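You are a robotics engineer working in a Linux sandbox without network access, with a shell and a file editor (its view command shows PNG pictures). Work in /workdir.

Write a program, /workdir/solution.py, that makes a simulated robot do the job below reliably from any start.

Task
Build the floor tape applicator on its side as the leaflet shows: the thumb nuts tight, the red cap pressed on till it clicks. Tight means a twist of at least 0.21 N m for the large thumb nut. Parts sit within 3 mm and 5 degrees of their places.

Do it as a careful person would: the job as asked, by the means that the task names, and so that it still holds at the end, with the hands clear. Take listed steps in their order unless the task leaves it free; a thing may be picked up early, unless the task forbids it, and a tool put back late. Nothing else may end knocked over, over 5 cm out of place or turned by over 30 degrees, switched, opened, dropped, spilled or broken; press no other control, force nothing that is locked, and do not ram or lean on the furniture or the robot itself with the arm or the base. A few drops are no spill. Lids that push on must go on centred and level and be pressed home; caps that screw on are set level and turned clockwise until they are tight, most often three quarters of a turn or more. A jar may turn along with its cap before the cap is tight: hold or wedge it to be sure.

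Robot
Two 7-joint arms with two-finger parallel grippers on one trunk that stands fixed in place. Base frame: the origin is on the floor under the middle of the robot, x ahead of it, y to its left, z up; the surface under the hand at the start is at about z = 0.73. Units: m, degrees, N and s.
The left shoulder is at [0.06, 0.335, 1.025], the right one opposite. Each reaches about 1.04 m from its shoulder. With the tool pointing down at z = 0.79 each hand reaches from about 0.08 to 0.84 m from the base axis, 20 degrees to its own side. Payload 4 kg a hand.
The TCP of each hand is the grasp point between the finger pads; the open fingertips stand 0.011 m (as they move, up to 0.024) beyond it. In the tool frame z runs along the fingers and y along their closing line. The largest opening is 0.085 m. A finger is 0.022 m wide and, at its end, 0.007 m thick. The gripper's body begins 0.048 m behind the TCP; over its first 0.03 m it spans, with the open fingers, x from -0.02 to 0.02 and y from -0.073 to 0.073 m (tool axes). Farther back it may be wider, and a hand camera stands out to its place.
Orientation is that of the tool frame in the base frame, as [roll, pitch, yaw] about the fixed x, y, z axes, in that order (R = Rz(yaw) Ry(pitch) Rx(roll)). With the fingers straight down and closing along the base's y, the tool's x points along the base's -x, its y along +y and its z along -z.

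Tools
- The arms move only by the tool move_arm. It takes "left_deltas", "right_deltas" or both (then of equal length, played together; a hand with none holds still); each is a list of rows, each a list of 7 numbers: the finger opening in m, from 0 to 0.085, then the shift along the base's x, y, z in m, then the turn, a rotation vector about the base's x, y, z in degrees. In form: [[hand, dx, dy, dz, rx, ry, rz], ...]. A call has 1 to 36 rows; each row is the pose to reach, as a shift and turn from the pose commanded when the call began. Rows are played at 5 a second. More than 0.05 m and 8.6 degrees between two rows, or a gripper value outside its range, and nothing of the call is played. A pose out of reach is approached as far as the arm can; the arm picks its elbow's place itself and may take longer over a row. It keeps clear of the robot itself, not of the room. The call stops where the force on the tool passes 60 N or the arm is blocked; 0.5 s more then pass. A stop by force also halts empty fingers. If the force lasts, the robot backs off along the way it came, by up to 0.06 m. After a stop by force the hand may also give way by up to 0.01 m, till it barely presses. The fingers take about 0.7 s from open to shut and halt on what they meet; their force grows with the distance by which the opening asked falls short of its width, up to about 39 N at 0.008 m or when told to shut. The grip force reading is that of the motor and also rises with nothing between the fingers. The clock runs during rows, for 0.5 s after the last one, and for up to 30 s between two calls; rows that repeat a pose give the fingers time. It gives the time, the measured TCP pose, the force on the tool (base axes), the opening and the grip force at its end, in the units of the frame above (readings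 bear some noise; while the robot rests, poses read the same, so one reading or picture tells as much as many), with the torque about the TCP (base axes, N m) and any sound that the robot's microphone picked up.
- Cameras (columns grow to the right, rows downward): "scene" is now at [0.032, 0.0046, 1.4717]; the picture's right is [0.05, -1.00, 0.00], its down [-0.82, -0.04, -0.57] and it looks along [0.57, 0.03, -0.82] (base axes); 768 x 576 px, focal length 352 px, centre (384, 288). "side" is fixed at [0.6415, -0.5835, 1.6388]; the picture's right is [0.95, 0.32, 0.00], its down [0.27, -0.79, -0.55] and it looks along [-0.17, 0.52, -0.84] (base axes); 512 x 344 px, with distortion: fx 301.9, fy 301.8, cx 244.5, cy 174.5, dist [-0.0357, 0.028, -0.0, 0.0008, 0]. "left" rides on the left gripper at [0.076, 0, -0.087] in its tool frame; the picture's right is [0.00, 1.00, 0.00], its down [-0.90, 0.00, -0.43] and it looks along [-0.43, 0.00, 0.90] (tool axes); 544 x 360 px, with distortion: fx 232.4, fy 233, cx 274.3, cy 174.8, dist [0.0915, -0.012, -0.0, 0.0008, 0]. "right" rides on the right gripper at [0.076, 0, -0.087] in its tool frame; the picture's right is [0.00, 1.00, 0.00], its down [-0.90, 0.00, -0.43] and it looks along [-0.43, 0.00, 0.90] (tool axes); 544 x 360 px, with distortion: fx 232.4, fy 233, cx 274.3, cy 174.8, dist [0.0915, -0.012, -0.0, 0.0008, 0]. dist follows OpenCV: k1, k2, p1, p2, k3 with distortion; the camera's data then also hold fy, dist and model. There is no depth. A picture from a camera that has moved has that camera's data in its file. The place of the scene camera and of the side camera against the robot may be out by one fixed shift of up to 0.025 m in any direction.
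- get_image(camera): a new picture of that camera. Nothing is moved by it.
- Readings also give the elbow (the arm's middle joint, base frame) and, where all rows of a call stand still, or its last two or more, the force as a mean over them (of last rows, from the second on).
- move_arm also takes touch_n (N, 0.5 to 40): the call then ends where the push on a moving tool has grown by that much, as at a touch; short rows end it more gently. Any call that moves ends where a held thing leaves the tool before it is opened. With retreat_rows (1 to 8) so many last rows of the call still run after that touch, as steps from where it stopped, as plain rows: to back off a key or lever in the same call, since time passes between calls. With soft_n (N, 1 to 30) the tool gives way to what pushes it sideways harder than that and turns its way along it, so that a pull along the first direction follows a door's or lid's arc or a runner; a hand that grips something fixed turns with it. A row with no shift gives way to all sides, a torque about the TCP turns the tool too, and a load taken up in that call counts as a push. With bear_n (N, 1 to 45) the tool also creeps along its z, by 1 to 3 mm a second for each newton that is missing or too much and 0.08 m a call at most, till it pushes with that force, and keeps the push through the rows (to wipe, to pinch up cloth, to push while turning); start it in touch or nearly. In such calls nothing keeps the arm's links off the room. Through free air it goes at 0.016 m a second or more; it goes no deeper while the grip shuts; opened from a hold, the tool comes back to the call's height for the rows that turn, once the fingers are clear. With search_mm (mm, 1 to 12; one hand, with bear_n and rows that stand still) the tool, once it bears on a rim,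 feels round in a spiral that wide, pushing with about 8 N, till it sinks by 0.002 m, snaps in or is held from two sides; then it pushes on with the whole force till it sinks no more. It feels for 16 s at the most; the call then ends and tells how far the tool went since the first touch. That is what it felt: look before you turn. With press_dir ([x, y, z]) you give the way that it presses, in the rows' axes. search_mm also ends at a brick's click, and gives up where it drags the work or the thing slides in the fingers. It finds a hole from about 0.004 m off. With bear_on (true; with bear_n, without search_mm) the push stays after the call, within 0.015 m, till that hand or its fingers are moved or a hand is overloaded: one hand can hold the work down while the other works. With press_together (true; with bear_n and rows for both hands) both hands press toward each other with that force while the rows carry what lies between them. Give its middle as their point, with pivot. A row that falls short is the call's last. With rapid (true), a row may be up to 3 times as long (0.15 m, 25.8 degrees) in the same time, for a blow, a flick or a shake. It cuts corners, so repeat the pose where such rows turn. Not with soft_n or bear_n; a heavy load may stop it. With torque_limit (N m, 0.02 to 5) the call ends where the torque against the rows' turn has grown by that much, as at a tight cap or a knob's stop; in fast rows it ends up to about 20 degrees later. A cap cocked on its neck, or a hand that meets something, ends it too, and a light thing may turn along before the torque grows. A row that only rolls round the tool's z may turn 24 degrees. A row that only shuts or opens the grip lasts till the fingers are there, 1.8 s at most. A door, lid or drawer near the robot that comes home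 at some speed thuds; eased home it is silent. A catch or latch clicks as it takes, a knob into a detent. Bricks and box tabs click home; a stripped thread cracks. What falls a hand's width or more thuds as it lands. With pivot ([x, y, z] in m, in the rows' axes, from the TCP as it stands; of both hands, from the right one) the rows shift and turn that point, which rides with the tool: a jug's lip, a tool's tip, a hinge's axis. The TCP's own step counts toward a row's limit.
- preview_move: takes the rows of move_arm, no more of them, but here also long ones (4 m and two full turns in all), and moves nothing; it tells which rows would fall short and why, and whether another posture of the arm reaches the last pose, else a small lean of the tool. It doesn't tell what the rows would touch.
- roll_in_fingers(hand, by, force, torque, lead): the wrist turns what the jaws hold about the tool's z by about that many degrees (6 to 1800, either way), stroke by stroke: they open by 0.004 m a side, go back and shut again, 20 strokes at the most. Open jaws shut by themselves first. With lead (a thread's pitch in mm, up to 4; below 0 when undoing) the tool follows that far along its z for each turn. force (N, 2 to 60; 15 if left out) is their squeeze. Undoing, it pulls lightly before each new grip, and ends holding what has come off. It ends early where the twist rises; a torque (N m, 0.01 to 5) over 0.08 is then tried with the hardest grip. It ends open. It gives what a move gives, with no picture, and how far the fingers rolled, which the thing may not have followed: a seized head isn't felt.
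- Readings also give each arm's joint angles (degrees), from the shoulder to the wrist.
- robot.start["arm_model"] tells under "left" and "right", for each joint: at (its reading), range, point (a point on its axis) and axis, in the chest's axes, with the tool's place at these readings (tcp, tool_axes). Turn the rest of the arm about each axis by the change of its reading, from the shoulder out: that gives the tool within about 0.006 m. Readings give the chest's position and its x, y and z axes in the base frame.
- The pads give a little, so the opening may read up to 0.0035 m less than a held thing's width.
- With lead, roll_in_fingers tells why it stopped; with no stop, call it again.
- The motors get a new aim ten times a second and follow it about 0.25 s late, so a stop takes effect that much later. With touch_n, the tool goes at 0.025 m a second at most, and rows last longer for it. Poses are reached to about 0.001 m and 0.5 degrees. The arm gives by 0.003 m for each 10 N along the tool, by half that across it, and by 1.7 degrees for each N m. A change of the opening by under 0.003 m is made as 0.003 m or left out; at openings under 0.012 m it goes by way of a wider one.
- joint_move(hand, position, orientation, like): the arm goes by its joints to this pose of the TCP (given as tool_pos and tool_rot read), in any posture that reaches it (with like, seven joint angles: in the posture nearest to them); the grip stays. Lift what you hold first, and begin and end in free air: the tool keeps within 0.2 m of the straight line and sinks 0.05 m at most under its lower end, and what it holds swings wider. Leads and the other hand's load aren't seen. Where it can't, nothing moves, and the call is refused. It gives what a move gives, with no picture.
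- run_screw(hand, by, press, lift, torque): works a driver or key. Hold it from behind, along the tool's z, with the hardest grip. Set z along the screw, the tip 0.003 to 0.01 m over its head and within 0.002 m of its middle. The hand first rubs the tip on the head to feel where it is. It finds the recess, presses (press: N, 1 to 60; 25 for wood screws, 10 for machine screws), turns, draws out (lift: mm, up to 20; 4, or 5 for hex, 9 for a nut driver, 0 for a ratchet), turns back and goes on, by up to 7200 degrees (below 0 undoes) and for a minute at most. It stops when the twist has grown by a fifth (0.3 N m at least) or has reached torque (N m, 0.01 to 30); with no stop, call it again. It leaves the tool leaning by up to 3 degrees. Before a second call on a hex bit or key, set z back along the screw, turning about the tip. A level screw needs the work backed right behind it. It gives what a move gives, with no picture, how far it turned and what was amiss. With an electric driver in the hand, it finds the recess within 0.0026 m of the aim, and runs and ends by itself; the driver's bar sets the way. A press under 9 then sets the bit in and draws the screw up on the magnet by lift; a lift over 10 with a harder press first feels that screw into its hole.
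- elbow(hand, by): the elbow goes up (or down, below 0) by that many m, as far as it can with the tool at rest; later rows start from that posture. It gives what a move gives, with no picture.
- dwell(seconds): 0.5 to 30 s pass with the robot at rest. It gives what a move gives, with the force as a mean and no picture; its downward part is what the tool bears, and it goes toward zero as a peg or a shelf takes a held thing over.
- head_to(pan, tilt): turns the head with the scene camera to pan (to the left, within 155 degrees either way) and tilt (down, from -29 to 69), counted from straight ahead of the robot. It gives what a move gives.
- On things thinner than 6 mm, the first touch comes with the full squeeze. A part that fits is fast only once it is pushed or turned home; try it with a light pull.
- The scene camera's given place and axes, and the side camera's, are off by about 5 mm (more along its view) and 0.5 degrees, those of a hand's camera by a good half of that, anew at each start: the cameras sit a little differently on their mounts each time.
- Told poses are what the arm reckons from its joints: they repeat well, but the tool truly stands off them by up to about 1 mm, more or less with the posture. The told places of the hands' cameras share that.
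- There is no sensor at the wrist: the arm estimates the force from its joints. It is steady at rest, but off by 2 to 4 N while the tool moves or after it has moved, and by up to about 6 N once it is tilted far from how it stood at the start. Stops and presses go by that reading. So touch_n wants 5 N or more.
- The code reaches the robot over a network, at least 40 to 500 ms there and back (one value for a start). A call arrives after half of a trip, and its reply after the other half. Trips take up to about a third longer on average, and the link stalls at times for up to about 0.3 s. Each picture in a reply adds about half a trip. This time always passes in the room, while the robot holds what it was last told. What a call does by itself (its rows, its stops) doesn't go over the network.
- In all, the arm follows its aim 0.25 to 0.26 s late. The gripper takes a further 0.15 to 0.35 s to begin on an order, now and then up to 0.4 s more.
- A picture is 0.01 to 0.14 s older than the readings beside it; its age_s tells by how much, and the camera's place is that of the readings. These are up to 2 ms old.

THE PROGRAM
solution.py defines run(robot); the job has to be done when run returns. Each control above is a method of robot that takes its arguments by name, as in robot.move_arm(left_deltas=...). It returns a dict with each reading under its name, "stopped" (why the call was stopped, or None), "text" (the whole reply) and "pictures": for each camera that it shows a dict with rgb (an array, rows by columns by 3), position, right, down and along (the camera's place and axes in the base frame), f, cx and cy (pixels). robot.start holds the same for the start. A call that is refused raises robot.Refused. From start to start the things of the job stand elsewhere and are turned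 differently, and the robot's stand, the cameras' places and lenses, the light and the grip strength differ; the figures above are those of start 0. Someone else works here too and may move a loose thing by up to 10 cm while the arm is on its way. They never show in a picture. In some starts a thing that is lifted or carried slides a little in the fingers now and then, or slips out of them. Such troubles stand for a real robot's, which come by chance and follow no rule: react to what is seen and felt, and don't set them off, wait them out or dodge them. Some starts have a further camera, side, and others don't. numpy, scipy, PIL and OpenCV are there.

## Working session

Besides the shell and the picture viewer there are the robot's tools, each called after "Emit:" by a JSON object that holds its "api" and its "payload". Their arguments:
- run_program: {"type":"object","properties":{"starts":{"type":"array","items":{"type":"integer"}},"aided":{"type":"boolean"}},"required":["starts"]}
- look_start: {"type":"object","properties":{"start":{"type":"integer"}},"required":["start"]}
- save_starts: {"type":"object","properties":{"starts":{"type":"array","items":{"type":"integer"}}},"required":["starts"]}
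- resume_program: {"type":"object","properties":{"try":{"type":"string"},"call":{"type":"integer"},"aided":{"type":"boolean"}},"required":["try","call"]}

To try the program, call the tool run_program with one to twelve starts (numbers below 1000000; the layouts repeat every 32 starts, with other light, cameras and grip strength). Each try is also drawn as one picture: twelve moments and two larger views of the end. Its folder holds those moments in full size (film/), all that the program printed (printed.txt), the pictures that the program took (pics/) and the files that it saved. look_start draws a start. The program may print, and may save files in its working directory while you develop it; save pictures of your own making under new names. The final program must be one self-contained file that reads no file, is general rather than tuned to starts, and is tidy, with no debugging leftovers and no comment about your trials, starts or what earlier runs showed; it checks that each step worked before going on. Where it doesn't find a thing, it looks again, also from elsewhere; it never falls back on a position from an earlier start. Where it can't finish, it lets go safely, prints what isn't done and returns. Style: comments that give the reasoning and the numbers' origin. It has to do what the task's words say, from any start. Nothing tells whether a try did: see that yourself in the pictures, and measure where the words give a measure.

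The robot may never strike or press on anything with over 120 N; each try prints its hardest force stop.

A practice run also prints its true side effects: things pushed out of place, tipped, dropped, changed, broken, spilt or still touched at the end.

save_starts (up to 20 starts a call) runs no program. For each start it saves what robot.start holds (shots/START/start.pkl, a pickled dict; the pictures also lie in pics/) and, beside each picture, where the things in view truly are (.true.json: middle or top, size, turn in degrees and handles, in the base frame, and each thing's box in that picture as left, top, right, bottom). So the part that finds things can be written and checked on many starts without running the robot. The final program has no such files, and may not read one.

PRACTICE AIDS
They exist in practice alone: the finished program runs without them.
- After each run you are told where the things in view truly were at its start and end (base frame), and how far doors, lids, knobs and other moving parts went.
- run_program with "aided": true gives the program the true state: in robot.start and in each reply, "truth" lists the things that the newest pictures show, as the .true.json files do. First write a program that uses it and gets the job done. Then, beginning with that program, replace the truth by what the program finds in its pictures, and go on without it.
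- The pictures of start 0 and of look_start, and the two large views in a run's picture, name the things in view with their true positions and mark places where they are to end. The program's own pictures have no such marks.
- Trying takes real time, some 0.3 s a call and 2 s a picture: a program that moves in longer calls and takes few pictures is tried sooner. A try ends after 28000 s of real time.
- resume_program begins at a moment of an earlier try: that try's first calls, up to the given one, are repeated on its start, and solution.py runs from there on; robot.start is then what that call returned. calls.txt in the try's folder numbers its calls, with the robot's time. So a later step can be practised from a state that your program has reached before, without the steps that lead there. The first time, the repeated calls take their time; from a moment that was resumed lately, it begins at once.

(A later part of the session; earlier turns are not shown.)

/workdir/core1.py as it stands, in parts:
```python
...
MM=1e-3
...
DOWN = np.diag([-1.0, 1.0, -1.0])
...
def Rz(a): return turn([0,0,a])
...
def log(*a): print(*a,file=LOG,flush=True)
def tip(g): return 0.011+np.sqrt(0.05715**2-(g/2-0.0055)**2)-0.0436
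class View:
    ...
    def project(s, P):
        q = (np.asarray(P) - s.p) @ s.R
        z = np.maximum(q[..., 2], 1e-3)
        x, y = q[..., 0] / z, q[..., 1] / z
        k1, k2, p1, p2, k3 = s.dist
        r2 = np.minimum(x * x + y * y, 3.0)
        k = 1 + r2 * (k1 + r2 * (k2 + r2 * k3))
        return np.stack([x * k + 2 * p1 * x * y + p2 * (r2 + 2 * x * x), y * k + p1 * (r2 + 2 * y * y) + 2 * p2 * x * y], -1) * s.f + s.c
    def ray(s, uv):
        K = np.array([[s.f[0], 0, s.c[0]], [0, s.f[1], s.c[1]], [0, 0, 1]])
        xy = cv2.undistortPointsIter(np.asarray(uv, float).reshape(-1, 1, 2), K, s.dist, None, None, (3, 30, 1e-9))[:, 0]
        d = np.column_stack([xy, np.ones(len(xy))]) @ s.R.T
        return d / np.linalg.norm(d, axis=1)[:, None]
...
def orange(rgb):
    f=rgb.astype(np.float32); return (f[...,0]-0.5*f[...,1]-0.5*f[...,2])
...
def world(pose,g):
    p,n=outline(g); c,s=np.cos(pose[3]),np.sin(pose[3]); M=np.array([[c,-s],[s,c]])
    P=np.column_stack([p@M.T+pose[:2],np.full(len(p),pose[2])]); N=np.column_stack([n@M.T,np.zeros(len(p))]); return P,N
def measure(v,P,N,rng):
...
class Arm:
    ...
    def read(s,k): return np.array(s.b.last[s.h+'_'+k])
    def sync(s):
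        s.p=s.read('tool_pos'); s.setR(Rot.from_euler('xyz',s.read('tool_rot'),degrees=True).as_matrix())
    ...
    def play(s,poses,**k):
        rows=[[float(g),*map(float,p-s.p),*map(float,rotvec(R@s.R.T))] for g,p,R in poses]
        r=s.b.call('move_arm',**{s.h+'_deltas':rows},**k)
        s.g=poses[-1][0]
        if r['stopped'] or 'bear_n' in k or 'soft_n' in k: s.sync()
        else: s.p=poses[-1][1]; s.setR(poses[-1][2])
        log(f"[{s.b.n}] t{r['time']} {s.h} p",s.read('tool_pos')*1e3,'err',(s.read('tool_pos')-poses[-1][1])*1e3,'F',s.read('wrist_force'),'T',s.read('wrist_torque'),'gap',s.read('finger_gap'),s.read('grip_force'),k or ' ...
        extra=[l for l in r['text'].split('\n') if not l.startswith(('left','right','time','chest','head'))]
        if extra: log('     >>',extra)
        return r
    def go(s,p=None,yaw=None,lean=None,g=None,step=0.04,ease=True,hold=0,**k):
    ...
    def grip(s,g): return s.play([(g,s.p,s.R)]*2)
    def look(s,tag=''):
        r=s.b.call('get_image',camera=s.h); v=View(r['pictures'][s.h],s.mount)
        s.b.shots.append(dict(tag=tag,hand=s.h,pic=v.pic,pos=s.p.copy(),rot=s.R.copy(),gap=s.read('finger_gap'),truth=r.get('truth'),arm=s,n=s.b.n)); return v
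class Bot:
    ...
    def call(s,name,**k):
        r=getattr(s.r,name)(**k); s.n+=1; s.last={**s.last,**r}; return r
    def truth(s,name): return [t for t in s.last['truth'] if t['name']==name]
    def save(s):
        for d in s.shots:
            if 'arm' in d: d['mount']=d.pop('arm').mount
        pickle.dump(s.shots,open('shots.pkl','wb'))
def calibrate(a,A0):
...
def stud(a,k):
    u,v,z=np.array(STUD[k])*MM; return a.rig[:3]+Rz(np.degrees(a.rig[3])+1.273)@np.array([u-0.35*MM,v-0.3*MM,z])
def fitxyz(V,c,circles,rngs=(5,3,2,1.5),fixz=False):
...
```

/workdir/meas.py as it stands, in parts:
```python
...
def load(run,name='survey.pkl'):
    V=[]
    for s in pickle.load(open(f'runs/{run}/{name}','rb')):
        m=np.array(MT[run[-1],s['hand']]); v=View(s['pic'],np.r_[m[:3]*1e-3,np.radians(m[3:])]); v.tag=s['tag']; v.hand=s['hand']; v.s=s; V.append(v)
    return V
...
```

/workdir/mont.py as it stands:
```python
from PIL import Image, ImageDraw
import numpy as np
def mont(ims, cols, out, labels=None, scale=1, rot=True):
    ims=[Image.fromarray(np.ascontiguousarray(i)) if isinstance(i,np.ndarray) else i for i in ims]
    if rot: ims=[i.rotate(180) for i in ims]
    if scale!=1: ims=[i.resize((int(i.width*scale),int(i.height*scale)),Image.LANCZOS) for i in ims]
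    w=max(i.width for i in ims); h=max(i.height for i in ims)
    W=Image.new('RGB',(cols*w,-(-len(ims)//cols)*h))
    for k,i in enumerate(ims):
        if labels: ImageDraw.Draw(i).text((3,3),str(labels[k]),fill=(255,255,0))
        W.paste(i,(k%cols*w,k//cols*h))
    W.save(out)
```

View /workdir/v/a.png

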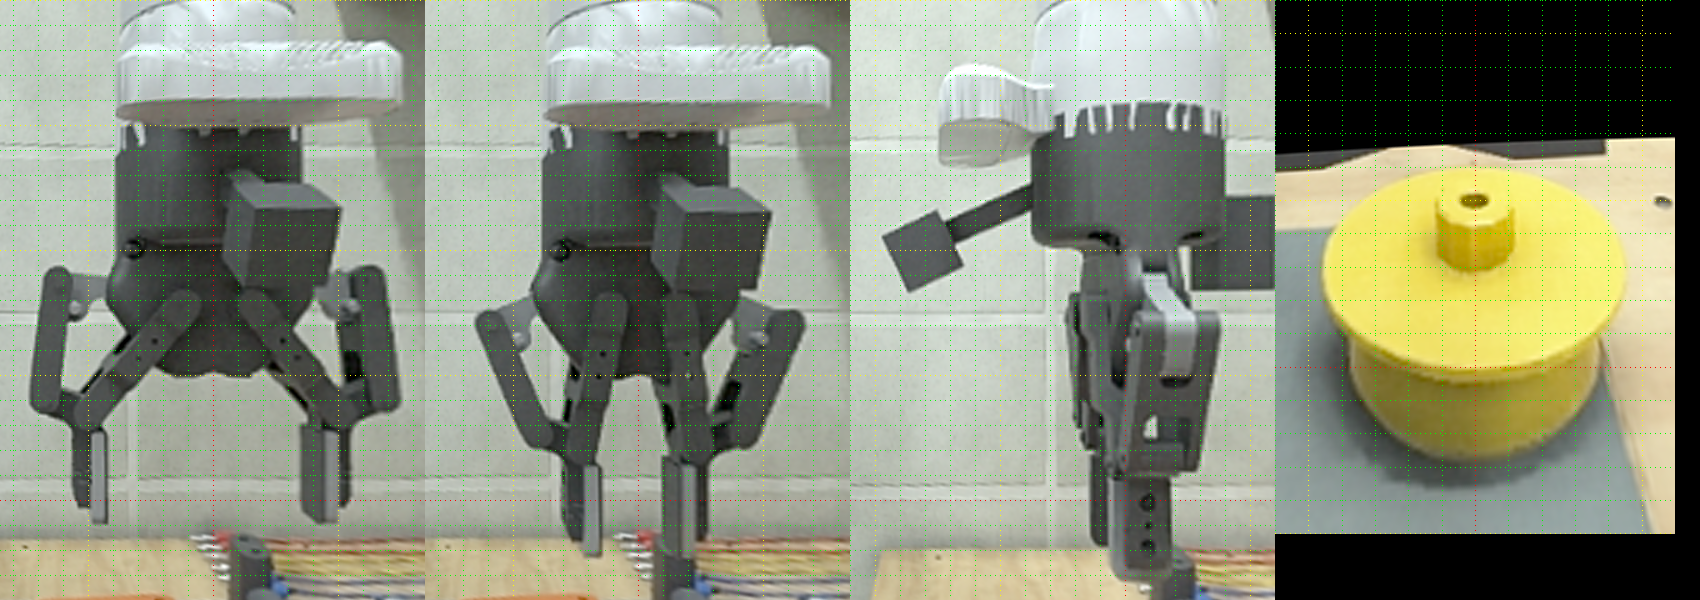

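View /workdir/v/b.png

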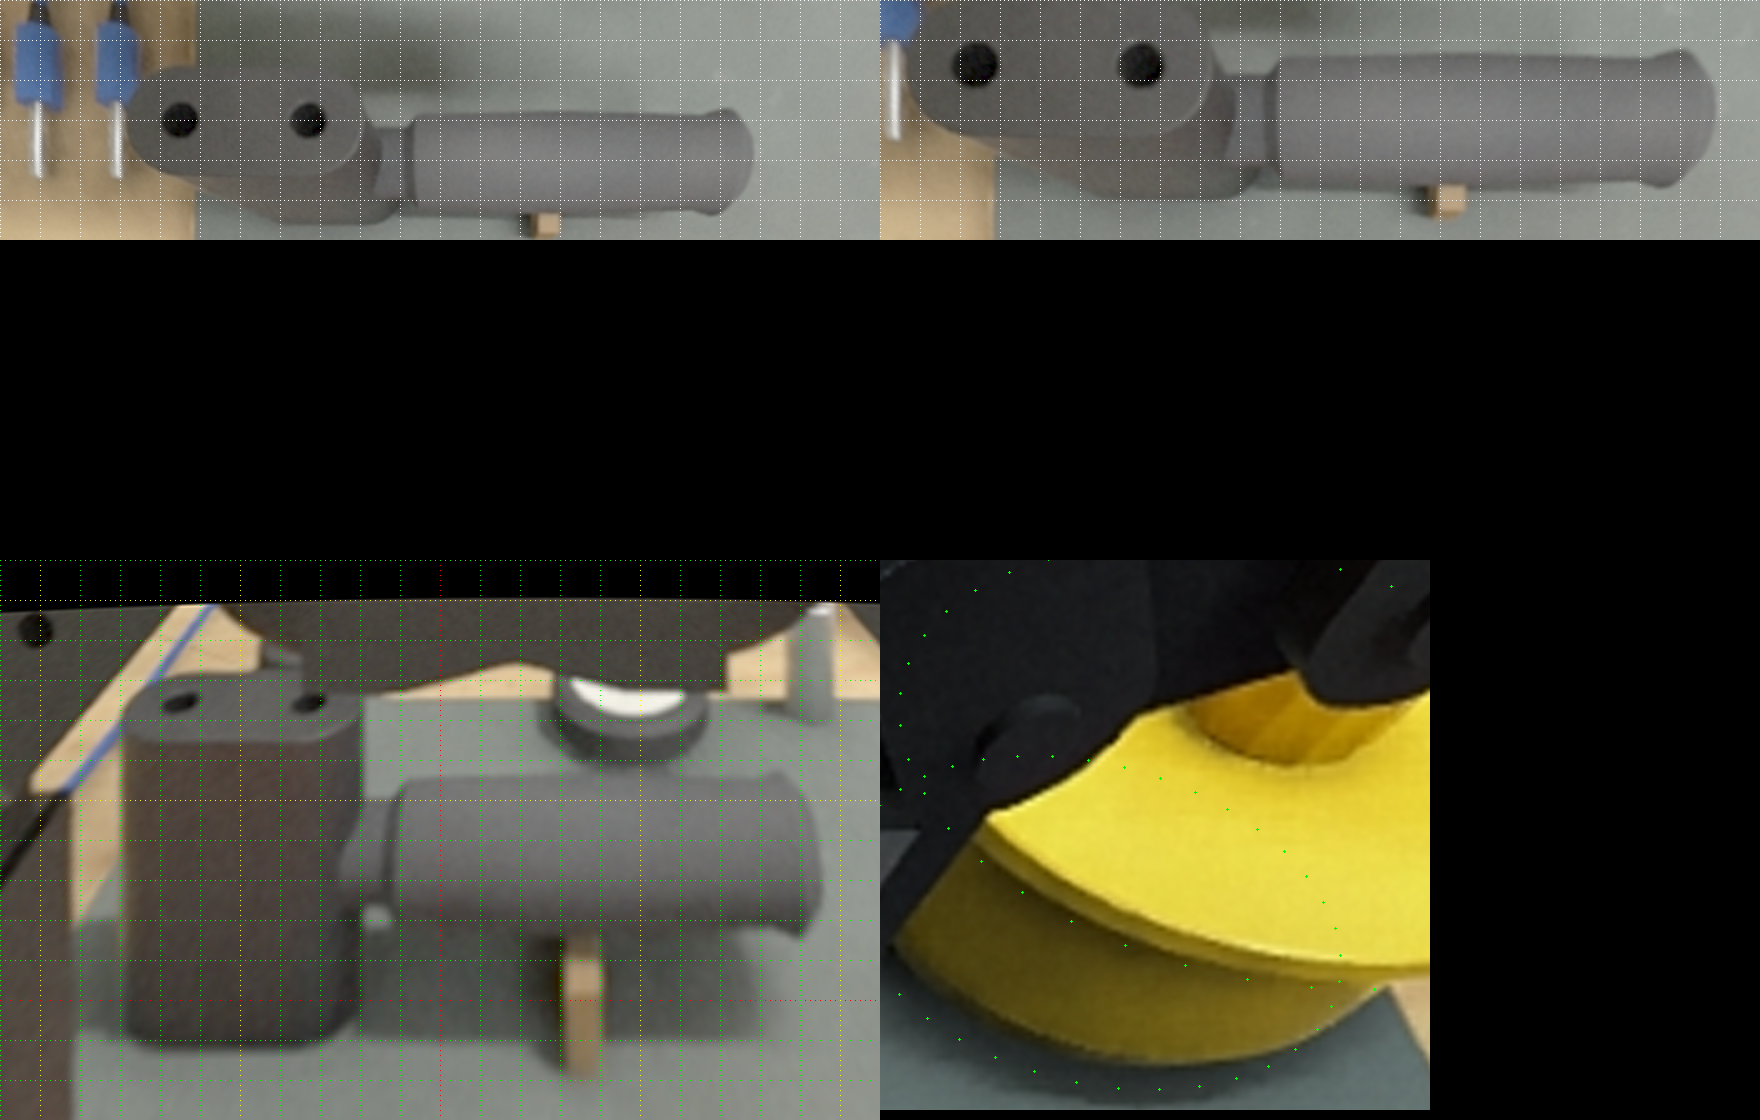

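```bash
cd /workdir
python3 - <<'E'
s=open('/workdir/core1.py').read()
s=s.replace("s.read('grip_force'),k or '',r['stopped'] or '')","s.read('grip_force'),'E',s.read('elbow')[1:],'j7',s.read('joint angles')[6],k or '',(r['stopped'] or '')[10:90])")
s=s.replace("not l.startswith(('left','right','time','chest','head'))","not l.startswith(('left','right','time','chest','head','stopped','hardest','stops so'))")
open('/workdir/core1.py','w').write(s)
E
cat > exp2.py <<'E'
PT=dict(disc=('spool disc',20,21,6,[(4.5,20),(45,4)]),guide=('guide roller',74,22,48,[(4.5,74),(11,74)]),wheel=('applicator wheel',16,58,2,[(4.5,16),(21,16)]),
 spacer=('axle spacer',42,18,20,[(4.5,42),(8.6,42)]),hub=('spool hub',49,22,36,[(4.5,49),(45,34)]),press=('pressure roller',74,50,40,[(4.5,74),(12,74)]),
 washer=('steel washer',2,22,-3,[(11,2)]),nut=('large thumb nut',14,29,3,[(4.4,14)]),tape=('blue court tape roll',50,18,39,[(38,50),(40.5,50)]),cap=('spool cap',17,20,6,[(9.5,16)]))
SAFE=0.90
def up(a,z=SAFE): a.go([a.p[0],a.p[1],z])
def text(b,r): log('     >>',[l for l in r['text'].split('\n') if not l.startswith(('left','chest','head','right_elb','right_joint'))])
def local(a,v):
    v.o=orange(v.rgb); P,N=world(a.rig,G); d=np.zeros(3)
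    for rng in (3,2,1.5):
        e,n,ok=measure(v,P+d,N,rng); f=lambda d:np.r_[((v.project(P+d)-e)*n).sum(1)[ok],d*[500,500,2000]]
        o=least_squares(f,d,loss='cauchy',f_scale=0.3,x_scale=1e-3); d=o.x
    log('local',d*1e3,ok.sum()); return d
def pick(b,a,k,c,yaw=0):
    name,H,w,tz,cs=PT[k]; c=np.array(c,float); c[2]+=a.rig[2]-0.752; g=min(0.085,w*MM+0.016)
    o=Rz(yaw)@[1,0,0]
    a.go(np.r_[(c+0.05*o)[:2],max(a.p[2],SAFE)],yaw,[0,0,0],g=0.085)
    a.go(np.r_[(c+0.05*o)[:2],max(0.84,c[2]+H*MM+0.04)]); V=[a.look(k+' see')]
    c=fitxyz(V,c,cs,(8,5,3,2,1.5),fixz=True); log('found',k,c*1e3)
    off=Rz(yaw)@np.array([0,0.047*a.sign,0]) if k=='tape' else np.zeros(3)
    a.go(c+off+[0,0,H*MM+0.035],g=g); a.go(c+off+[0,0,tz*MM+tip(w*MM)],step=0.012,touch_n=10)
    a.grip(0.0); v=a.look(k+' gripped'); c2=fitxyz([v],c,cs,(3,2,1.5),fixz=True); log('gripped',(c2-c)*1e3); a.rel=c-a.p; a.bias=(c2-c)*[1,0,0]
    a.go(a.p+[0,0,0.03],step=0.01); up(a,0.865+max(0,-a.rel[2])+0.01)
def put(b,a,k,st,zb,yaw=0,release=True):
    name,H,w,tz,cs=PT[k]; S=stud(a,st); rel=Rz(yaw-a.yaw)@a.rel; zb+=a.rig[2]-0.752
    a.go(np.r_[S[:2]-rel[:2],a.p[2]],yaw); a.go(S+[0,0,0.006]-rel)
    v=a.look(k+' held'); c=fitxyz([v],a.p+rel,cs,(3,2,1.5),fixz=True); c2=fitxyz([v],a.p+rel,cs,(3,2,1.5)); log('held',k,'off',(c-a.p-rel)*1e3,(c2-a.p-rel)*1e3)
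    rel[:2]=(c-a.p)[:2]; S=S+local(a,v)
    if k!='tape':
      a.go(S+[0,0,0.002]-rel)
      r=a.go(S-[0,0,0.008]-rel,step=0.001,ease=False,touch_n=6); log('depth',(S[2]-a.p[2]-rel[2])*1e3)
      if r['stopped']: a.look(k+' stuck')
      if not release: return S,rel
      if r['stopped']: a.play([(a.g,a.p,a.R)]*3,bear_n=8,search_mm=4)
    else: a.go(S-[0,0,0.08]-rel)
    z=max(zb+0.0005-rel[2],S[2]-0.044)
    if k=='tape': z-=0.003
    if k=='washer': z+=0.004
    log('drop',(z+rel[2]-zb)*1e3)
    a.go(np.r_[a.p[:2],z],step=0.004 if k!='tape' else 0.001,ease=False,touch_n=8 if k!='tape' else 5); a.look(k+' down')
    a.grip(min(0.085,w*MM+0.008)); up(a); a.go(a.p+[0.03,0,0],g=0.085); a.look(k+' placed'); log('TRUTH',[(t['centre'],t['tilt']) for t in b.truth(name)])
def holes(V,P,r=4.6,rngs=(8,5,3,2,1.5)):
    return np.array([fitxyz(V,p,[(r,0)],rngs,fixz=True) for p in P])
def rigid(A,B):
    a,b=A-A.mean(0),B-B.mean(0); t=np.degrees(np.arctan2(np.sum(a[:,0]*b[:,1]-a[:,1]*b[:,0]),np.sum(a[:,:2]*b[:,:2]))); return t,B.mean(0)-Rz(t)@A.mean(0)
def handle(b,a,c):
    dz=a.rig[2]-0.752; P=np.array([[c[0],c[1]+0.071,0.814+dz],[c[0],c[1]+0.039,0.814+dz]])
    a.go([c[0],c[1]+0.01,0.9],90,[0,0,0],g=0.085); a.go([c[0],c[1]+0.0+0.09,0.86]); P=holes([a.look('handle see')],P,4.5); log('handle',P*1e3)
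    d=P[0]-P[1]; yaw=np.degrees(np.arctan2(d[1],d[0])); g=P[1]+0.3*d
    a.go(g+[0,0,0.035],yaw,g=0.044); a.go(g+[0,0,tip(0.028)-0.024],step=0.012,touch_n=10); a.grip(0); a.look('handle gripped'); rel=(P-a.p)@a.R
    a.go(a.p+[0,0,0.03],step=0.01); up(a,0.95)
    S=np.array([stud(a,'H'),stud(a,'L')]); d=S[0]-S[1]; yaw=np.degrees(np.arctan2(d[1],d[0]))%360; R=Rz(yaw)@DOWN
    a.go(np.r_[(S[0]-R@rel[0])[:2],0.95],yaw); a.go(S[0]+[0,0,0.08]-R@rel[0]); v=a.look('handle held'); Q=holes([v],a.p+rel@a.R.T,4.5,(3,2,1.5)); log('held',(Q-a.p-rel@a.R.T)*1e3)
    S=S+local(a,v); off=a.p-Q[0]
    a.go(S[0]+[0,0,0.076]+off); r=a.go(S[0]+[0,0,0.066]+off,step=0.001,ease=False,touch_n=6)
    if r['stopped']: a.play([(a.g,a.p,a.R)]*3,bear_n=8,search_mm=4)
    a.go(np.r_[a.p[:2],S[1][2]+0.076+off[2]],step=0.005,ease=False,touch_n=10); a.go(np.r_[a.p[:2],a.rig[2]+0.073+off[2]],step=0.002,ease=False,touch_n=8); a.look('handle down')
    a.grip(0.04); up(a); a.look('handle placed'); log('TRUTH',b.truth('applicator handle'))
def frame(b,a,c):
    dz=a.rig[2]-0.752; K='AGPSH'; S=np.array([stud(a,k) for k in K]); S[:,2]=0
    P=S-S[0]+[c[0]-0.048,c[1]+0.085,0.756+dz]
    a.go([c[0]+0.04,c[1],0.9],10,[0,0,0],g=0.085); Q=holes([a.look('frame see')],P,4.7,(5,3,2,1.5)); t,o=rigid(S,Q); P=S@Rz(t).T+o; log('frame',(Q-P)*1e3,t)
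    g=0.5*(P[0]+P[1])+0.1*(P[1]-P[0]); yaw=90+t-1.27
    a.go(g+[0,0,0.09],yaw,g=0.044); a.go(g+[0,0,tip(0.028)-0.012],step=0.012,touch_n=10); a.grip(0); a.look('frame gripped'); rel=(P-a.p)@a.R
    a.go(a.p+[0,0,0.03],step=0.01); up(a,0.895); a.look('frame up'); log('TRUTH',b.truth('side frame'))
    S=np.array([stud(a,k) for k in K]); yaw=90-1.27; R=Rz(yaw)@DOWN
    a.go(np.r_[(S[0]-R@rel[0])[:2],0.895],yaw); a.go(S[0]+[0,0,0.016]-R@rel[0]); v=a.look('frame held')
    P=a.p+rel@a.R.T; use=[1,2,3]; Q=holes([v],P,4.7,(3,2,1.5)); log('held',(Q-P)*1e3); S=S+local(a,v)
    t,o=rigid(Q[use]*[1,1,0],S[use]*[1,1,0]); log('corr',t,(Rz(t)@a.p+o-a.p)*1e3)
    a.go(Rz(t)@a.p+o-[0,0,0.005],a.yaw+t); r=a.go(a.p-[0,0,0.03],step=0.001,ease=False,touch_n=7); log('frame z',(a.p[2]+0.012-tip(.028)-0.008-dz)*1e3); a.look('frame down')
    if a.p[2]+0.004-tip(.028)-dz>0.83: a.play([(a.g,a.p,a.R)]*3,bear_n=8,search_mm=4); a.look('frame down')
    a.grip(0.04); up(a); a.look('frame placed'); log('TRUTH',b.truth('side frame'))
def nut(b,a,c,st,mode):
    pick(b,a,'nut',c,-20); S,rel=put(b,a,'nut',st,0.836,-20,False)
    if mode==1:
        for i in range(2):
            a.play([(a.g,a.p,Rz(-8*j)@a.R) for j in range(1,16)],bear_n=6); log('depth',(S[2]-a.p[2]-rel[2])*1e3)
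    for i in range(4):
        r=b.call('roll_in_fingers',hand=a.h,by=1080,force=20,torque=0.26,lead=1.25); a.sync(); a.g=float(a.read('finger_gap')); text(b,r); log('depth',(S[2]-a.p[2]-rel[2])*1e3); a.look('nut rolled'); log('TRUTH',[(t['centre'],t['yaw']) for t in b.truth('large thumb nut')])
        if 'torque' in (r['stopped'] or '') or 'twist' in (r['stopped'] or '') or S[2]-a.p[2]-rel[2]>0.0165: break
    a.grip(0.045); up(a)
def run(robot):
    b=Bot(robot); L,R=b.L,b.R
    try:
        TT=lambda n:[np.r_[t['centre'][:2],t['foot_top_z'][0]] for t in robot.start['truth'] if t['name']==n]
        T=lambda k,i=0:TT(PT[k][0])[i]
        F=TT('side frame')[0]; A0=F[:2]+[-0.0075,-0.245]
        park=lambda a:(up(a,0.95),a.go([0.33,a.sign*0.37,1.0],a.sign*90,[0,0,0]))
        park(L); calibrate(R,A0)
        if abs(F[1]-0.245)>0.01:
            pick(b,R,'disc',T('disc')); put(b,R,'disc','S',0.752)
            pick(b,R,'tape',T('tape'),-20); put(b,R,'tape','S',0.756)
            pick(b,R,'hub',T('hub'),-20); put(b,R,'hub','S',0.776)
            return
        pick(b,R,'guide',T('guide'),-20); put(b,R,'guide','G',0.752)
        pick(b,R,'press',T('press'),-20); put(b,R,'press','P',0.752); park(R)
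        calibrate(L,A0); handle(b,L,TT('applicator handle')[0]); frame(b,L,F); park(L)
        mode=int(F[0]>0.42)
        for i,st in enumerate('PA'): pick(b,R,'washer',T('washer',2-i)); put(b,R,'washer',st,0.834)
        for i,st in enumerate('PA'): nut(b,R,T('nut',1-i),st,(mode+i)%2)
        v=View(robot.start['pictures']['scene']); R.go([F[0]+0.25,F[1]-0.7,0.88],-20); v=R.look('cap find'); f=v.rgb.astype(float)
        m=(f[...,0]>2.0*f[...,1])&(f[...,0]>2*f[...,2])&(f[...,0]>70); lab,n=ndimage.label(m); k=1+np.argmax(ndimage.sum(m,lab,range(1,n+1))); d=v.ray(np.array(ndimage.center_of_mass(lab==k))[::-1])[0]
        c=v.p+d*(0.753-v.p[2])/d[2]; c[2]=0.74; log('cap',c)
        pick(b,R,'cap',c,-20); S,rel=put(b,R,'cap','S',0.834,-20,False)
        for f in (15,30,45):
            r=R.play([(R.g,R.p,R.R)]*10,bear_n=f); log('depth',(S[2]-R.p[2]-rel[2])*1e3); R.look('cap press')
            if 'click' in r['text']: break
        R.grip(0.04); up(R); R.look('cap placed'); park(R)
    finally: b.save()
E
cat core1.py exp2.py > solution.py; python3 -c "exec(open('solution.py').read())"
```

```text
(no output)
```

Emit:
{"api": "run_program", "payload": {"starts": [2,13,4], "aided": true}}

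```text
start 2: the program ran to its end; ended at 377 s after 223 calls; force stops 0; side effects: none; picture: runs/008_start2/film.png
truly, at the start (base frame, m): applicator wheel middle [0.603, 0.32, 0.748], turned -90.0 degrees; applicator wheel middle [0.603, 0.23, 0.748], turned -90.0 degrees; axle spacer middle [0.598, -0.028, 0.761], turned 68.0 degrees; pressure roller middle [0.377, -0.253, 0.777], turned -50.0 degrees; guide roller middle [0.367, -0.333, 0.777], turned 51.0 degrees; spool disc middle [0.528, -0.33, 0.75], turned -90.0 degrees; blue court tape roll middle [0.351, -0.513, 0.765], turned 114.0 degrees; spool hub middle [0.528, -0.455, 0.765], turned -90.0 degrees; applicator handle middle [0.523, 0.264, 0.777], turned -90.0 degrees; side frame middle [0.396, 0.245, 0.752], turned -90.0 degrees; steel washer middle [0.618, -0.095, 0.749], turned -90.0 degrees; steel washer middle [0.618, -0.15, 0.749], turned -90.0 degrees; steel washer middle [0.618, -0.205, 0.749], turned -90.0 degrees; large thumb nut middle [0.559, -0.16, 0.747], turned 1.0 degrees; large thumb nut middle [0.618, -0.338, 0.747], turned -90.0 degrees; large thumb nut middle [0.644, -0.462, 0.747], turned -137.0 degrees
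truly, at the end (base frame, m): applicator wheel middle [0.603, 0.32, 0.748], turned -90.0 degrees; applicator wheel middle [0.603, 0.23, 0.748], turned -90.0 degrees; axle spacer middle [0.598, -0.028, 0.761], turned 68.0 degrees; pressure roller middle [0.384, -0.18, 0.789], turned -29.0 degrees; guide roller middle [0.385, -0.104, 0.789], turned 70.0 degrees; spool disc middle [0.523, -0.315, 0.75], turned -88.0 degrees; blue court tape roll middle [0.351, -0.513, 0.765], turned 114.0 degrees; spool hub middle [0.528, -0.455, 0.765], turned -90.0 degrees; applicator handle middle [0.533, 0.065, 0.789], turned 46.0 degrees; side frame middle [0.433, -0.083, 0.83], turned -88.0 degrees; steel washer middle [0.618, -0.095, 0.749], turned -90.0 degrees; steel washer middle [0.442, -0.036, 0.741], turned -91.0 degrees; steel washer middle [0.385, -0.18, 0.835], turned -88.0 degrees; large thumb nut middle [0.426, -0.036, 0.749], turned 131.0 degrees; large thumb nut middle [0.618, -0.338, 0.747], turned -90.0 degrees; large thumb nut middle [0.644, -0.462, 0.747], turned -137.0 degrees

start 13: the program ran to its end; ended at 434 s after 234 calls; force stops 0; side effects: none; picture: runs/008_start13/film.png
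truly, at the start (base frame, m): applicator wheel middle [0.663, 0.334, 0.748], turned -58.0 degrees; applicator wheel middle [0.666, 0.177, 0.748], turned 171.0 degrees; axle spacer middle [0.659, 0.095, 0.761], turned 162.0 degrees; pressure roller middle [0.479, -0.241, 0.777], turned 6.0 degrees; guide roller middle [0.4, -0.295, 0.777], turned 106.0 degrees; spool disc middle [0.578, -0.33, 0.75], turned -90.0 degrees; blue court tape roll middle [0.381, -0.496, 0.765], turned 1.0 degrees; spool hub middle [0.578, -0.455, 0.765], turned -90.0 degrees; applicator handle middle [0.573, 0.264, 0.777], turned -90.0 degrees; side frame middle [0.446, 0.245, 0.752], turned -90.0 degrees; steel washer middle [0.668, -0.095, 0.749], turned -90.0 degrees; steel washer middle [0.668, -0.15, 0.749], turned -90.0 degrees; steel washer middle [0.668, -0.205, 0.749], turned -90.0 degrees; large thumb nut middle [0.609, -0.143, 0.747], turned -22.0 degrees; large thumb nut middle [0.696, -0.347, 0.747], turned -146.0 degrees; large thumb nut middle [0.668, -0.401, 0.747], turned -90.0 degrees
truly, at the end (base frame, m): applicator wheel middle [0.663, 0.334, 0.748], turned -58.0 degrees; applicator wheel middle [0.666, 0.177, 0.748], turned 171.0 degrees; axle spacer middle [0.661, 0.093, 0.762], turned 162.0 degrees; pressure roller middle [0.409, -0.172, 0.789], turned 20.0 degrees; guide roller middle [0.417, -0.097, 0.789], turned 132.0 degrees; spool disc middle [0.578, -0.33, 0.75], turned -90.0 degrees; blue court tape roll middle [0.381, -0.496, 0.765], turned 1.0 degrees; spool hub middle [0.578, -0.455, 0.765], turned -90.0 degrees; applicator handle middle [0.584, 0.055, 0.789], turned 41.0 degrees; side frame middle [0.47, -0.081, 0.832], turned -95.0 degrees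; steel washer middle [0.668, -0.095, 0.749], turned -90.0 degrees; steel washer middle [0.427, 0.009, 0.853], turned -95.0 degrees; steel washer middle [0.673, -0.203, 0.75], turned -26.0 degrees; large thumb nut middle [0.609, -0.143, 0.747], turned -22.0 degrees; large thumb nut middle [0.697, -0.346, 0.747], turned -146.0 degrees; large thumb nut middle [0.668, -0.401, 0.747], turned -90.0 degrees

start 4: the program ran to its end; ended at 133 s after 73 calls; force stops 0; side effects: none; picture: runs/008_start4/film.png
truly, at the start (base frame, m): applicator wheel middle [0.645, 0.096, 0.748], turned -3.0 degrees; applicator wheel middle [0.668, 0.289, 0.748], turned 5.0 degrees; axle spacer middle [0.684, 0.202, 0.761], turned -38.0 degrees; pressure roller middle [0.473, -0.235, 0.777], turned -90.0 degrees; guide roller middle [0.386, -0.18, 0.777], turned 105.0 degrees; spool disc middle [0.567, -0.284, 0.75], turned 85.0 degrees; blue court tape roll middle [0.391, -0.366, 0.765], turned -67.0 degrees; spool hub middle [0.578, -0.405, 0.765], turned -90.0 degrees; applicator handle middle [0.573, 0.314, 0.777], turned -90.0 degrees; side frame middle [0.446, 0.295, 0.752], turned -90.0 degrees; steel washer middle [0.668, -0.045, 0.749], turned -90.0 degrees; steel washer middle [0.668, -0.1, 0.749], turned -90.0 degrees; steel washer middle [0.668, -0.155, 0.749], turned -90.0 degrees; large thumb nut middle [0.684, -0.203, 0.747], turned -37.0 degrees; large thumb nut middle [0.653, -0.287, 0.747], turned -172.0 degrees; large thumb nut middle [0.668, -0.351, 0.747], turned -90.0 degrees
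truly, at the end (base frame, m): applicator wheel middle [0.645, 0.096, 0.748], turned -3.0 degrees; applicator wheel middle [0.668, 0.289, 0.748], turned 5.0 degrees; axle spacer middle [0.684, 0.202, 0.761], turned -38.0 degrees; pressure roller middle [0.473, -0.235, 0.777], turned -90.0 degrees; guide roller middle [0.386, -0.18, 0.777], turned 105.0 degrees; spool disc middle [0.534, -0.045, 0.762], turned 84.0 degrees; blue court tape roll middle [0.533, -0.045, 0.781], turned -49.0 degrees; spool hub middle [0.533, -0.044, 0.801], turned -69.0 degrees; applicator handle middle [0.573, 0.314, 0.777], turned -90.0 degrees; side frame middle [0.446, 0.295, 0.752], turned -90.0 degrees; steel washer middle [0.668, -0.045, 0.749], turned -90.0 degrees; steel washer middle [0.668, -0.1, 0.749], turned -90.0 degrees; steel washer middle [0.668, -0.155, 0.749], turned -90.0 degrees; large thumb nut middle [0.684, -0.203, 0.747], turned -37.0 degrees; large thumb nut middle [0.653, -0.287, 0.747], turned -172.0 degrees; large thumb nut middle [0.668, -0.351, 0.747], turned -90.0 degrees
```

```bash
cd /workdir; cat > lg.sh <<'E'
grep -v -E "^\[.*j7 [-0-9.]+  $" $1/log.txt | sed -E 's/ T \[[^]]*\]//; s/ +/ /g; s/\(right hand\)|\(left hand\)//; s/the force on the tool changed by as much as was asked.*/TOUCH/' | cut -c1-${2:-200}
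E
bash lg.sh runs/008_start4
```

```text
CAL right [438.15 50.07 752.29] -91.43914235376164 [-1.34 -2.95 1.83] [0.2 0. 0.02] 0.08062522778594214
found disc [ 567.04 -283.3 740.28]
[19] t43.2 right p [ 567. -283.7 770.2] err [-0.04 -0.4 -0.41] F [-1. -2.2 1.5] gap 0.0369 0.1 E [-0.48 1.24] j7 133.1 {'touch_n': 10} 
gripped [-0.38 -0.08 -0.01]
held disc off [-0.95 -0.23 -0.01] [-0.77 -0.2 -0.23]
local [0.26 0.05 0.08] 109
[28] t57.8 right p [533.6 -45. 868.8] err [-0.18 -0.43 0.1 ] F [ 0. -0.9 1.2] gap 0.0219 41.5 E [-0.31 1.27] j7 117.3 {'touch_n': 6} 
depth 8.000000000000007
drop 19.74757064605248
[29] t62.1 right p [533.5 -44.9 802.4] err [-0.28 -0.33 0.03] F [ 0.4 -2.4 1.3] gap 0.0219 42.0 E [-0.31 1.24] j7 114.5 {'touch_n': 8} 
TRUTH [([0.534, -0.045, 0.762], 0)]
found tape [ 391.08 -365.79 740.43]
[39] t77.2 right p [ 374.3 -410.2 803.8] err [-0.71 -0.24 -0.07] F [-0.8 -1.9 1.5] gap 0.0336 0.1 E [-0.55 1.35] j7 119.7 {'touch_n': 10} 
gripped [-0.8 -1.21 0.27]
held tape off [-0.74 -0.79 0. ] [-0.77 -0.81 0.08]
local [0.48 0.12 0.3 ] 104
drop -2.5000000000000577
[48] t92.8 right p [533.8 -91.7 824.4] err [ 0.01 -0.76 7.17] F [ 0.8 -0.5 -0.9] gap 0.0195 41.6 E [-0.35 1.26] j7 117.9 {'touch_n': 5} row 10 : TOUCH
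TRUTH [([0.533, -0.045, 0.781], 0)]
found hub [ 577.99 -404.61 740.18]
[58] t107.9 right p [ 577. -403.8 800.5] err [-0.99 0.81 0.04] F [ 0.7 -1.7 3.3] gap 0.0381 0.1 E [-0.53 1.26] j7 131.3 {'touch_n': 10} 
gripped [ 0.18 0.33 -0.02]
held hub off [-0.04 0.06 0. ] [-0.04 0.07 0. ]
local [ 0.28 0.16 -0.01] 101
[67] t123.2 right p [533. -44.6 898.6] err [0.11 0.15 0.04] F [ 0.9 -1.1 1.1] gap 0.0225 42.4 E [-0.31 1.28] j7 118.8 {'touch_n': 6} 
depth 8.0
drop 0.49999999999994493
[68] t127.2 right p [532.4 -44.1 836.7] err [-0.49 0.65 -0.38] F [-1.5 -1.3 0.8] gap 0.0225 42.6 E [-0.31 1.26] j7 116.2 {'touch_n': 8} 
TRUTH [([0.533, -0.044, 0.801], 0)]
```

```bash
cd /workdir; bash lg.sh runs/008_start2 330 | sed -n '/^CAL left/,$p'
```

```text
CAL left [388.55 0.1 751.9 ] -90.94923470857054 [-1.19 2.6 1.52] [-0.16 -0.19 -0.18] 0.08172495319519542
handle [[522.36 335.28 813.9 ]
 [522.34 303.29 813.91]]
[75] t136.2 left p [522.3 312.1 813.5] err [-0.05 -0.79 -0.32] F [-1.2 -2.2 -0.9] gap 0.0439 0.1 E [0.34 1.36] j7 83.6 {'touch_n': 10} 
held [[-1.82 -1.89 0.01]
 [-1.32 -1.19 0.01]]
local [0.25 0.11 0.08] 18
[84] t151.6 left p [505.7 28.1 917.7] err [-0.31 -0.84 -0.19] F [-2.8 -0.7 0. ] gap 0.0281 37.4 E [0.15 1.36] j7 -68.1 {'touch_n': 6} 
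[85] t155.2 left p [505.5 28.2 845.7] err [-0.51 -0.74 -1.19] F [-1.2 -1.6 -1.4] gap 0.0281 36.6 E [0.13 1.33] j7 -65.5 {'touch_n': 10} 
[86] t158.2 left p [505.5 28.1 825.3] err [-0.51 -0.84 0.49] F [-0.7 -1.3 1.6] gap 0.0281 36.4 E [0.12 1.32] j7 -64.9 {'touch_n': 8} 
TRUTH [{'name': 'applicator handle', 'centre': [0.539, 0.062, 0.789], 'size': [0.171, 0.034, 0.074], 'yaw': 45.0, 'tilt': 0, 'foot_top_z': [0.752, 0.827]}]
frame [[-0.02 0.08 0. ]
 [ 0.09 0.03 -0. ]
 [-0.01 -0.01 0. ]
 [ 0.01 -0.13 -0. ]
 [-0.07 0.03 -0. ]] -0.19026154517091676
[96] t179.3 left p [346.1 266.3 767.5] err [-0.11 -0.82 -0.32] F [-1.2 0.3 1.1] gap 0.0439 0.1 E [0.31 1.38] j7 65.8 {'touch_n': 10} 
TRUTH [{'name': 'side frame', 'centre': [0.396, 0.245, 0.88], 'size': [0.218, 0.132, 0.008], 'yaw': -90.0, 'tilt': 0, 'foot_top_z': [0.876, 0.884]}]
held [[-0.87 0.51 0. ]
 [-1.53 0.91 0. ]
 [ 0. 0. 0. ]
 [-1.78 0.13 0.01]
 [ 0. 0. 0. ]]
local [0. 0.36 0.01] 33
corr -0.3686619202561638 [1.51 0.21 0. ]
[106] t196.5 left p [388.2 -63.4 845.1] err [-0.54 -1.05 0.28] F [-2.2 0.4 0.7] gap 0.0281 36.8 E [0.16 1.35] j7 31.3 {'touch_n': 7} 
frame z 825.0
TRUTH [{'name': 'side frame', 'centre': [0.437, -0.085, 0.83], 'size': [0.218, 0.132, 0.008], 'yaw': -90.0, 'tilt': 0, 'foot_top_z': [0.826, 0.834]}]
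found washer [ 618.58 -205.5 748.35]
[117] t213.8 right p [ 618.1 -205.4 769.2] err [-0.48 0.1 -0.44] F [-0.9 2. -0.7] gap 0.0385 0.0 E [-0.47 1.11] j7 123.7 {'touch_n': 10} 
gripped [-0.46 -0.43 -0. ]
held washer off [-0.68 0.19 0. ] [ 3.75 -0.07 -5.32]
local [ 1.42 0.88 -1.16] 50
[126] t225.9 right p [ 385.5 -179.3 864.4] err [-0.46 0.09 -0.08] F [-1.8 1.5 -0.8] gap 0.0221 37.0 E [-0.49 1.24] j7 90.5 {'touch_n': 6} 
depth 8.000000000000007
drop 4.4999999999999485
[127] t226.9 right p [ 385.6 -179.3 860.5] err [-0.36 0.09 0.36] F [-1.1 1.2 -0.1] gap 0.0221 36.8 E [-0.49 1.23] j7 90.2 {'touch_n': 8} 
TRUTH [([0.618, -0.095, 0.749], 0), ([0.618, -0.15, 0.749], 0), ([0.386, -0.179, 0.835], 0)]
found washer [ 618.47 -150.47 748.35]
[137] t237.8 right p [ 617.8 -149.4 770. ] err [-0.67 1.07 0.36] F [-0.6 1.4 0.2] gap 0.038 0.0 E [-0.42 1.12] j7 121.0 {'touch_n': 10} 
gripped [-0.25 0.21 -0. ]
held washer off [ 1.11 -0.77 0. ] [ 1.3 -0.74 0.35]
local [ 0.47 0.17 -0.07] 36
[146] t249.9 right p [440.8 -34.3 866.4] err [ 52.78 -35.15 0.83] F [-0.1 0.2 -0.3] gap 0.0221 36.1 E [-0.35 1.19] j7 89.3 {'touch_n': 6} 
depth 8.000000000000007
drop 4.4999999999999485
[147] t251.1 right p [441.7 -34.5 861. ] err [ 53.68 -35.35 0.86] F [-0.2 0. -1. ] gap 0.0221 37.3 E [-0.35 1.17] j7 88.1 {'touch_n': 8} 
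 >> ['heard: thud']
TRUTH [([0.618, -0.095, 0.749], 0), ([0.442, -0.036, 0.741], 0), ([0.386, -0.179, 0.835], 0)]
found nut [ 618.7 -338.49 740.36]
[157] t264.0 right p [ 664. -373.6 768.4] err [ 45.3 -35.11 1.21] F [-0.9 0.4 -0.5] gap 0.0452 0.0 E [-0.55 1.11] j7 125.3 {'touch_n': 10} 
gripped [-0.62 -0.03 -0.01]
held nut off [-1.11 -0.49 0. ] [-0.16 0.15 -5.13]
local [0.94 0.59 0.04] 28
[166] t276.6 right p [ 431.3 -213.8 872.3] err [ 45.38 -34.81 1.07] F [-0.6 0.9 -0.1] gap 0.0 29.2 E [-0.52 1.24] j7 82.5 {'touch_n': 6} 
depth 8.000000000000007
 >> ['time: 278.7', 'right_tool_pos: [0.4313, -0.2139, 0.8724]', 'right_tool_rot: [179.7, -0.2, 159.6]', 'right_wrist_force: [-0.5, 0.8, -0.1]', 'right_mean force: [-0.6, 0.93, -0.18]', 'right_wrist_torque: [-0.11, -0.16, -0.15]', 'right_finger_gap: 0.0', 'right_grip_force: 29.7', 'fingers rolled: 0.0', 'strokes: 0', 'stopped: t
depth 6.8295578117041345
TRUTH [([0.559, -0.16, 0.747], 1.0), ([0.618, -0.338, 0.747], -90.0), ([0.644, -0.462, 0.747], -137.0)]
 >> ['time: 281.1', 'right_tool_pos: [0.4313, -0.2139, 0.8724]', 'right_tool_rot: [179.7, -0.2, 159.6]', 'right_wrist_force: [-0.6, 0.9, -0.1]', 'right_mean force: [-0.59, 0.94, -0.17]', 'right_wrist_torque: [-0.11, -0.19, -0.15]', 'right_finger_gap: 0.0', 'right_grip_force: 29.1', 'fingers rolled: 0.0', 'strokes: 0', 'stopped: 
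depth 6.8295578117041345
TRUTH [([0.559, -0.16, 0.747], 1.0), ([0.618, -0.338, 0.747], -90.0), ([0.644, -0.462, 0.747], -137.0)]
 >> ['time: 283.4', 'right_tool_pos: [0.4313, -0.2139, 0.8724]', 'right_tool_rot: [179.7, -0.2, 159.6]', 'right_wrist_force: [-0.7, 1.0, -0.2]', 'right_mean force: [-0.6, 0.92, -0.16]', 'right_wrist_torque: [-0.13, -0.2, -0.13]', 'right_finger_gap: 0.0', 'right_grip_force: 29.1', 'fingers rolled: 0.0', 'strokes: 0', 'stopped: th
depth 6.8295578117041345
TRUTH [([0.559, -0.16, 0.747], 1.0), ([0.618, -0.338, 0.747], -90.0), ([0.644, -0.462, 0.747], -137.0)]
 >> ['time: 285.7', 'right_tool_pos: [0.4313, -0.2139, 0.8724]', 'right_tool_rot: [179.7, -0.2, 159.6]', 'right_wrist_force: [-0.6, 0.9, -0.2]', 'right_mean force: [-0.59, 0.91, -0.13]', 'right_wrist_torque: [-0.11, -0.19, -0.13]', 'right_finger_gap: 0.0', 'right_grip_force: 29.3', 'fingers rolled: 0.0', 'strokes: 0', 'stopped: 
depth 6.8295578117041345
TRUTH [([0.559, -0.16, 0.747], 1.0), ([0.618, -0.338, 0.747], -90.0), ([0.644, -0.462, 0.747], -137.0)]
found nut [ 559.42 -160.42 740.35]
[181] t294.9 right p [ 559.1 -160.3 766.3] err [-0.32 0.12 -0.89] F [-0.9 1.7 -0.1] gap 0.0452 0.2 E [-0.45 1.14] j7 91.8 {'touch_n': 10} 
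gripped [-0.29 -0.09 -0. ]
held nut off [ 0.36 -1.1 -0. ] [0.58 0.02 0.33]
local [ 0.55 -0.01 0.06] 20
[190] t307.0 right p [424.3 -35. 872.1] err [ 35.46 -36. 0.84] F [-0.9 0.4 -2.3] gap 0.0296 36.5 E [-0.35 1.21] j7 67.6 {'touch_n': 6} 
depth 8.000000000000007
[191] t308.7 right p [426.6 -34.6 860.3] err [ 37.76 -35.6 -10.96] F [-0.5 1.7 -0.6] gap 0.0296 36.4 E [-0.35 1.23] j7 36.8 {'bear_n': 6} 
depth 18.957052056201128
[192] t309.9 right p [427. -35.3 853.8] err [ 0.4 -0.7 -6.5] F [-0.4 1.2 -1.3] gap 0.0296 36.7 E [-0.34 1.23] j7 18.8 {'bear_n': 6} 
depth 25.45705205620108
 >> ['time: 335.9', 'right_tool_pos: [0.4273, -0.0396, 0.8508]', 'right_tool_rot: [-179.7, 0.0, -85.8]', 'right_wrist_force: [-0.9, 0.5, -1.0]', 'right_mean force: [-0.95, 0.49, -1.07]', 'right_wrist_torque: [-0.21, -0.17, -0.08]', 'right_finger_gap: 0.0', 'right_grip_force: 29.7', 'heard: thud', 'fingers rolled: 170.0', 'stroke
depth 28.457052056201082
TRUTH [([0.426, -0.036, 0.749], 131.0), ([0.618, -0.338, 0.747], -90.0), ([0.644, -0.462, 0.747], -137.0)]
cap [ 0.71 -0.2 0.74]
found cap [ 702.62 -193.91 740.36]
[203] t350.5 right p [ 560.3 -364.7 767.1] err [-142.32 -170.79 -3.63] F [-1. -0.5 -0.1] gap 0.0359 0.1 E [-0.37 1.32] j7 -175.8 {'touch_n': 10} row 3 : TOUCH
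gripped [0. 0. 0.]
held cap off [0. 0. 0.] [0. 0. 0.]
local [0. 0. 0.] 0
[212] t361.2 right p [ 540.6 -355.5 864.9] err [ 246.73 -143.53 -0.2 ] F [-0.7 0.8 0.1] gap 0.0 30.1 E [-0.36 1.37] j7 -175.9 {'touch_n': 6} 
depth 8.000000000000007
[213] t363.9 right p [ 540.6 -353. 804.5] err [ 246.73 -141.03 -60.6 ] F [0.1 1.6 0.3] gap 0.0 29.6 E [-0.36 1.35] j7 -176.5 {'bear_n': 15} 
depth 68.59933521441764
[215] t366.7 right p [ 541.4 -352.6 768.8] err [ 0.8 0.4 -35.7] F [-9.7 1. 31.5] gap 0.0 29.6 E [-0.37 1.33] j7 -175.9 {'bear_n': 30} 
depth 104.29933521441758
[217] t369.5 right p [ 541.4 -352.5 768.8] err [0. 0.1 0. ] F [-13.7 1.1 44.8] gap 0.0 30.1 E [-0.37 1.33] j7 -176.0 {'bear_n': 45} 
depth 104.29933521441758
```

```bash
cd /workdir; python3 -c "
import pickle
from mont import *
S=pickle.load(open('runs/008_start2/shots.pkl','rb'))
T=[s for s in S if s['tag'] in ('handle held','frame held','washer gripped','washer held','washer placed','nut held','nut rolled','cap press')][:16]
mont([s['pic']['rgb'] for s in T],4,'v/a.png',[s['tag']+str(s['n']) for s in T],0.85)
"
```

```text
(no output)
```

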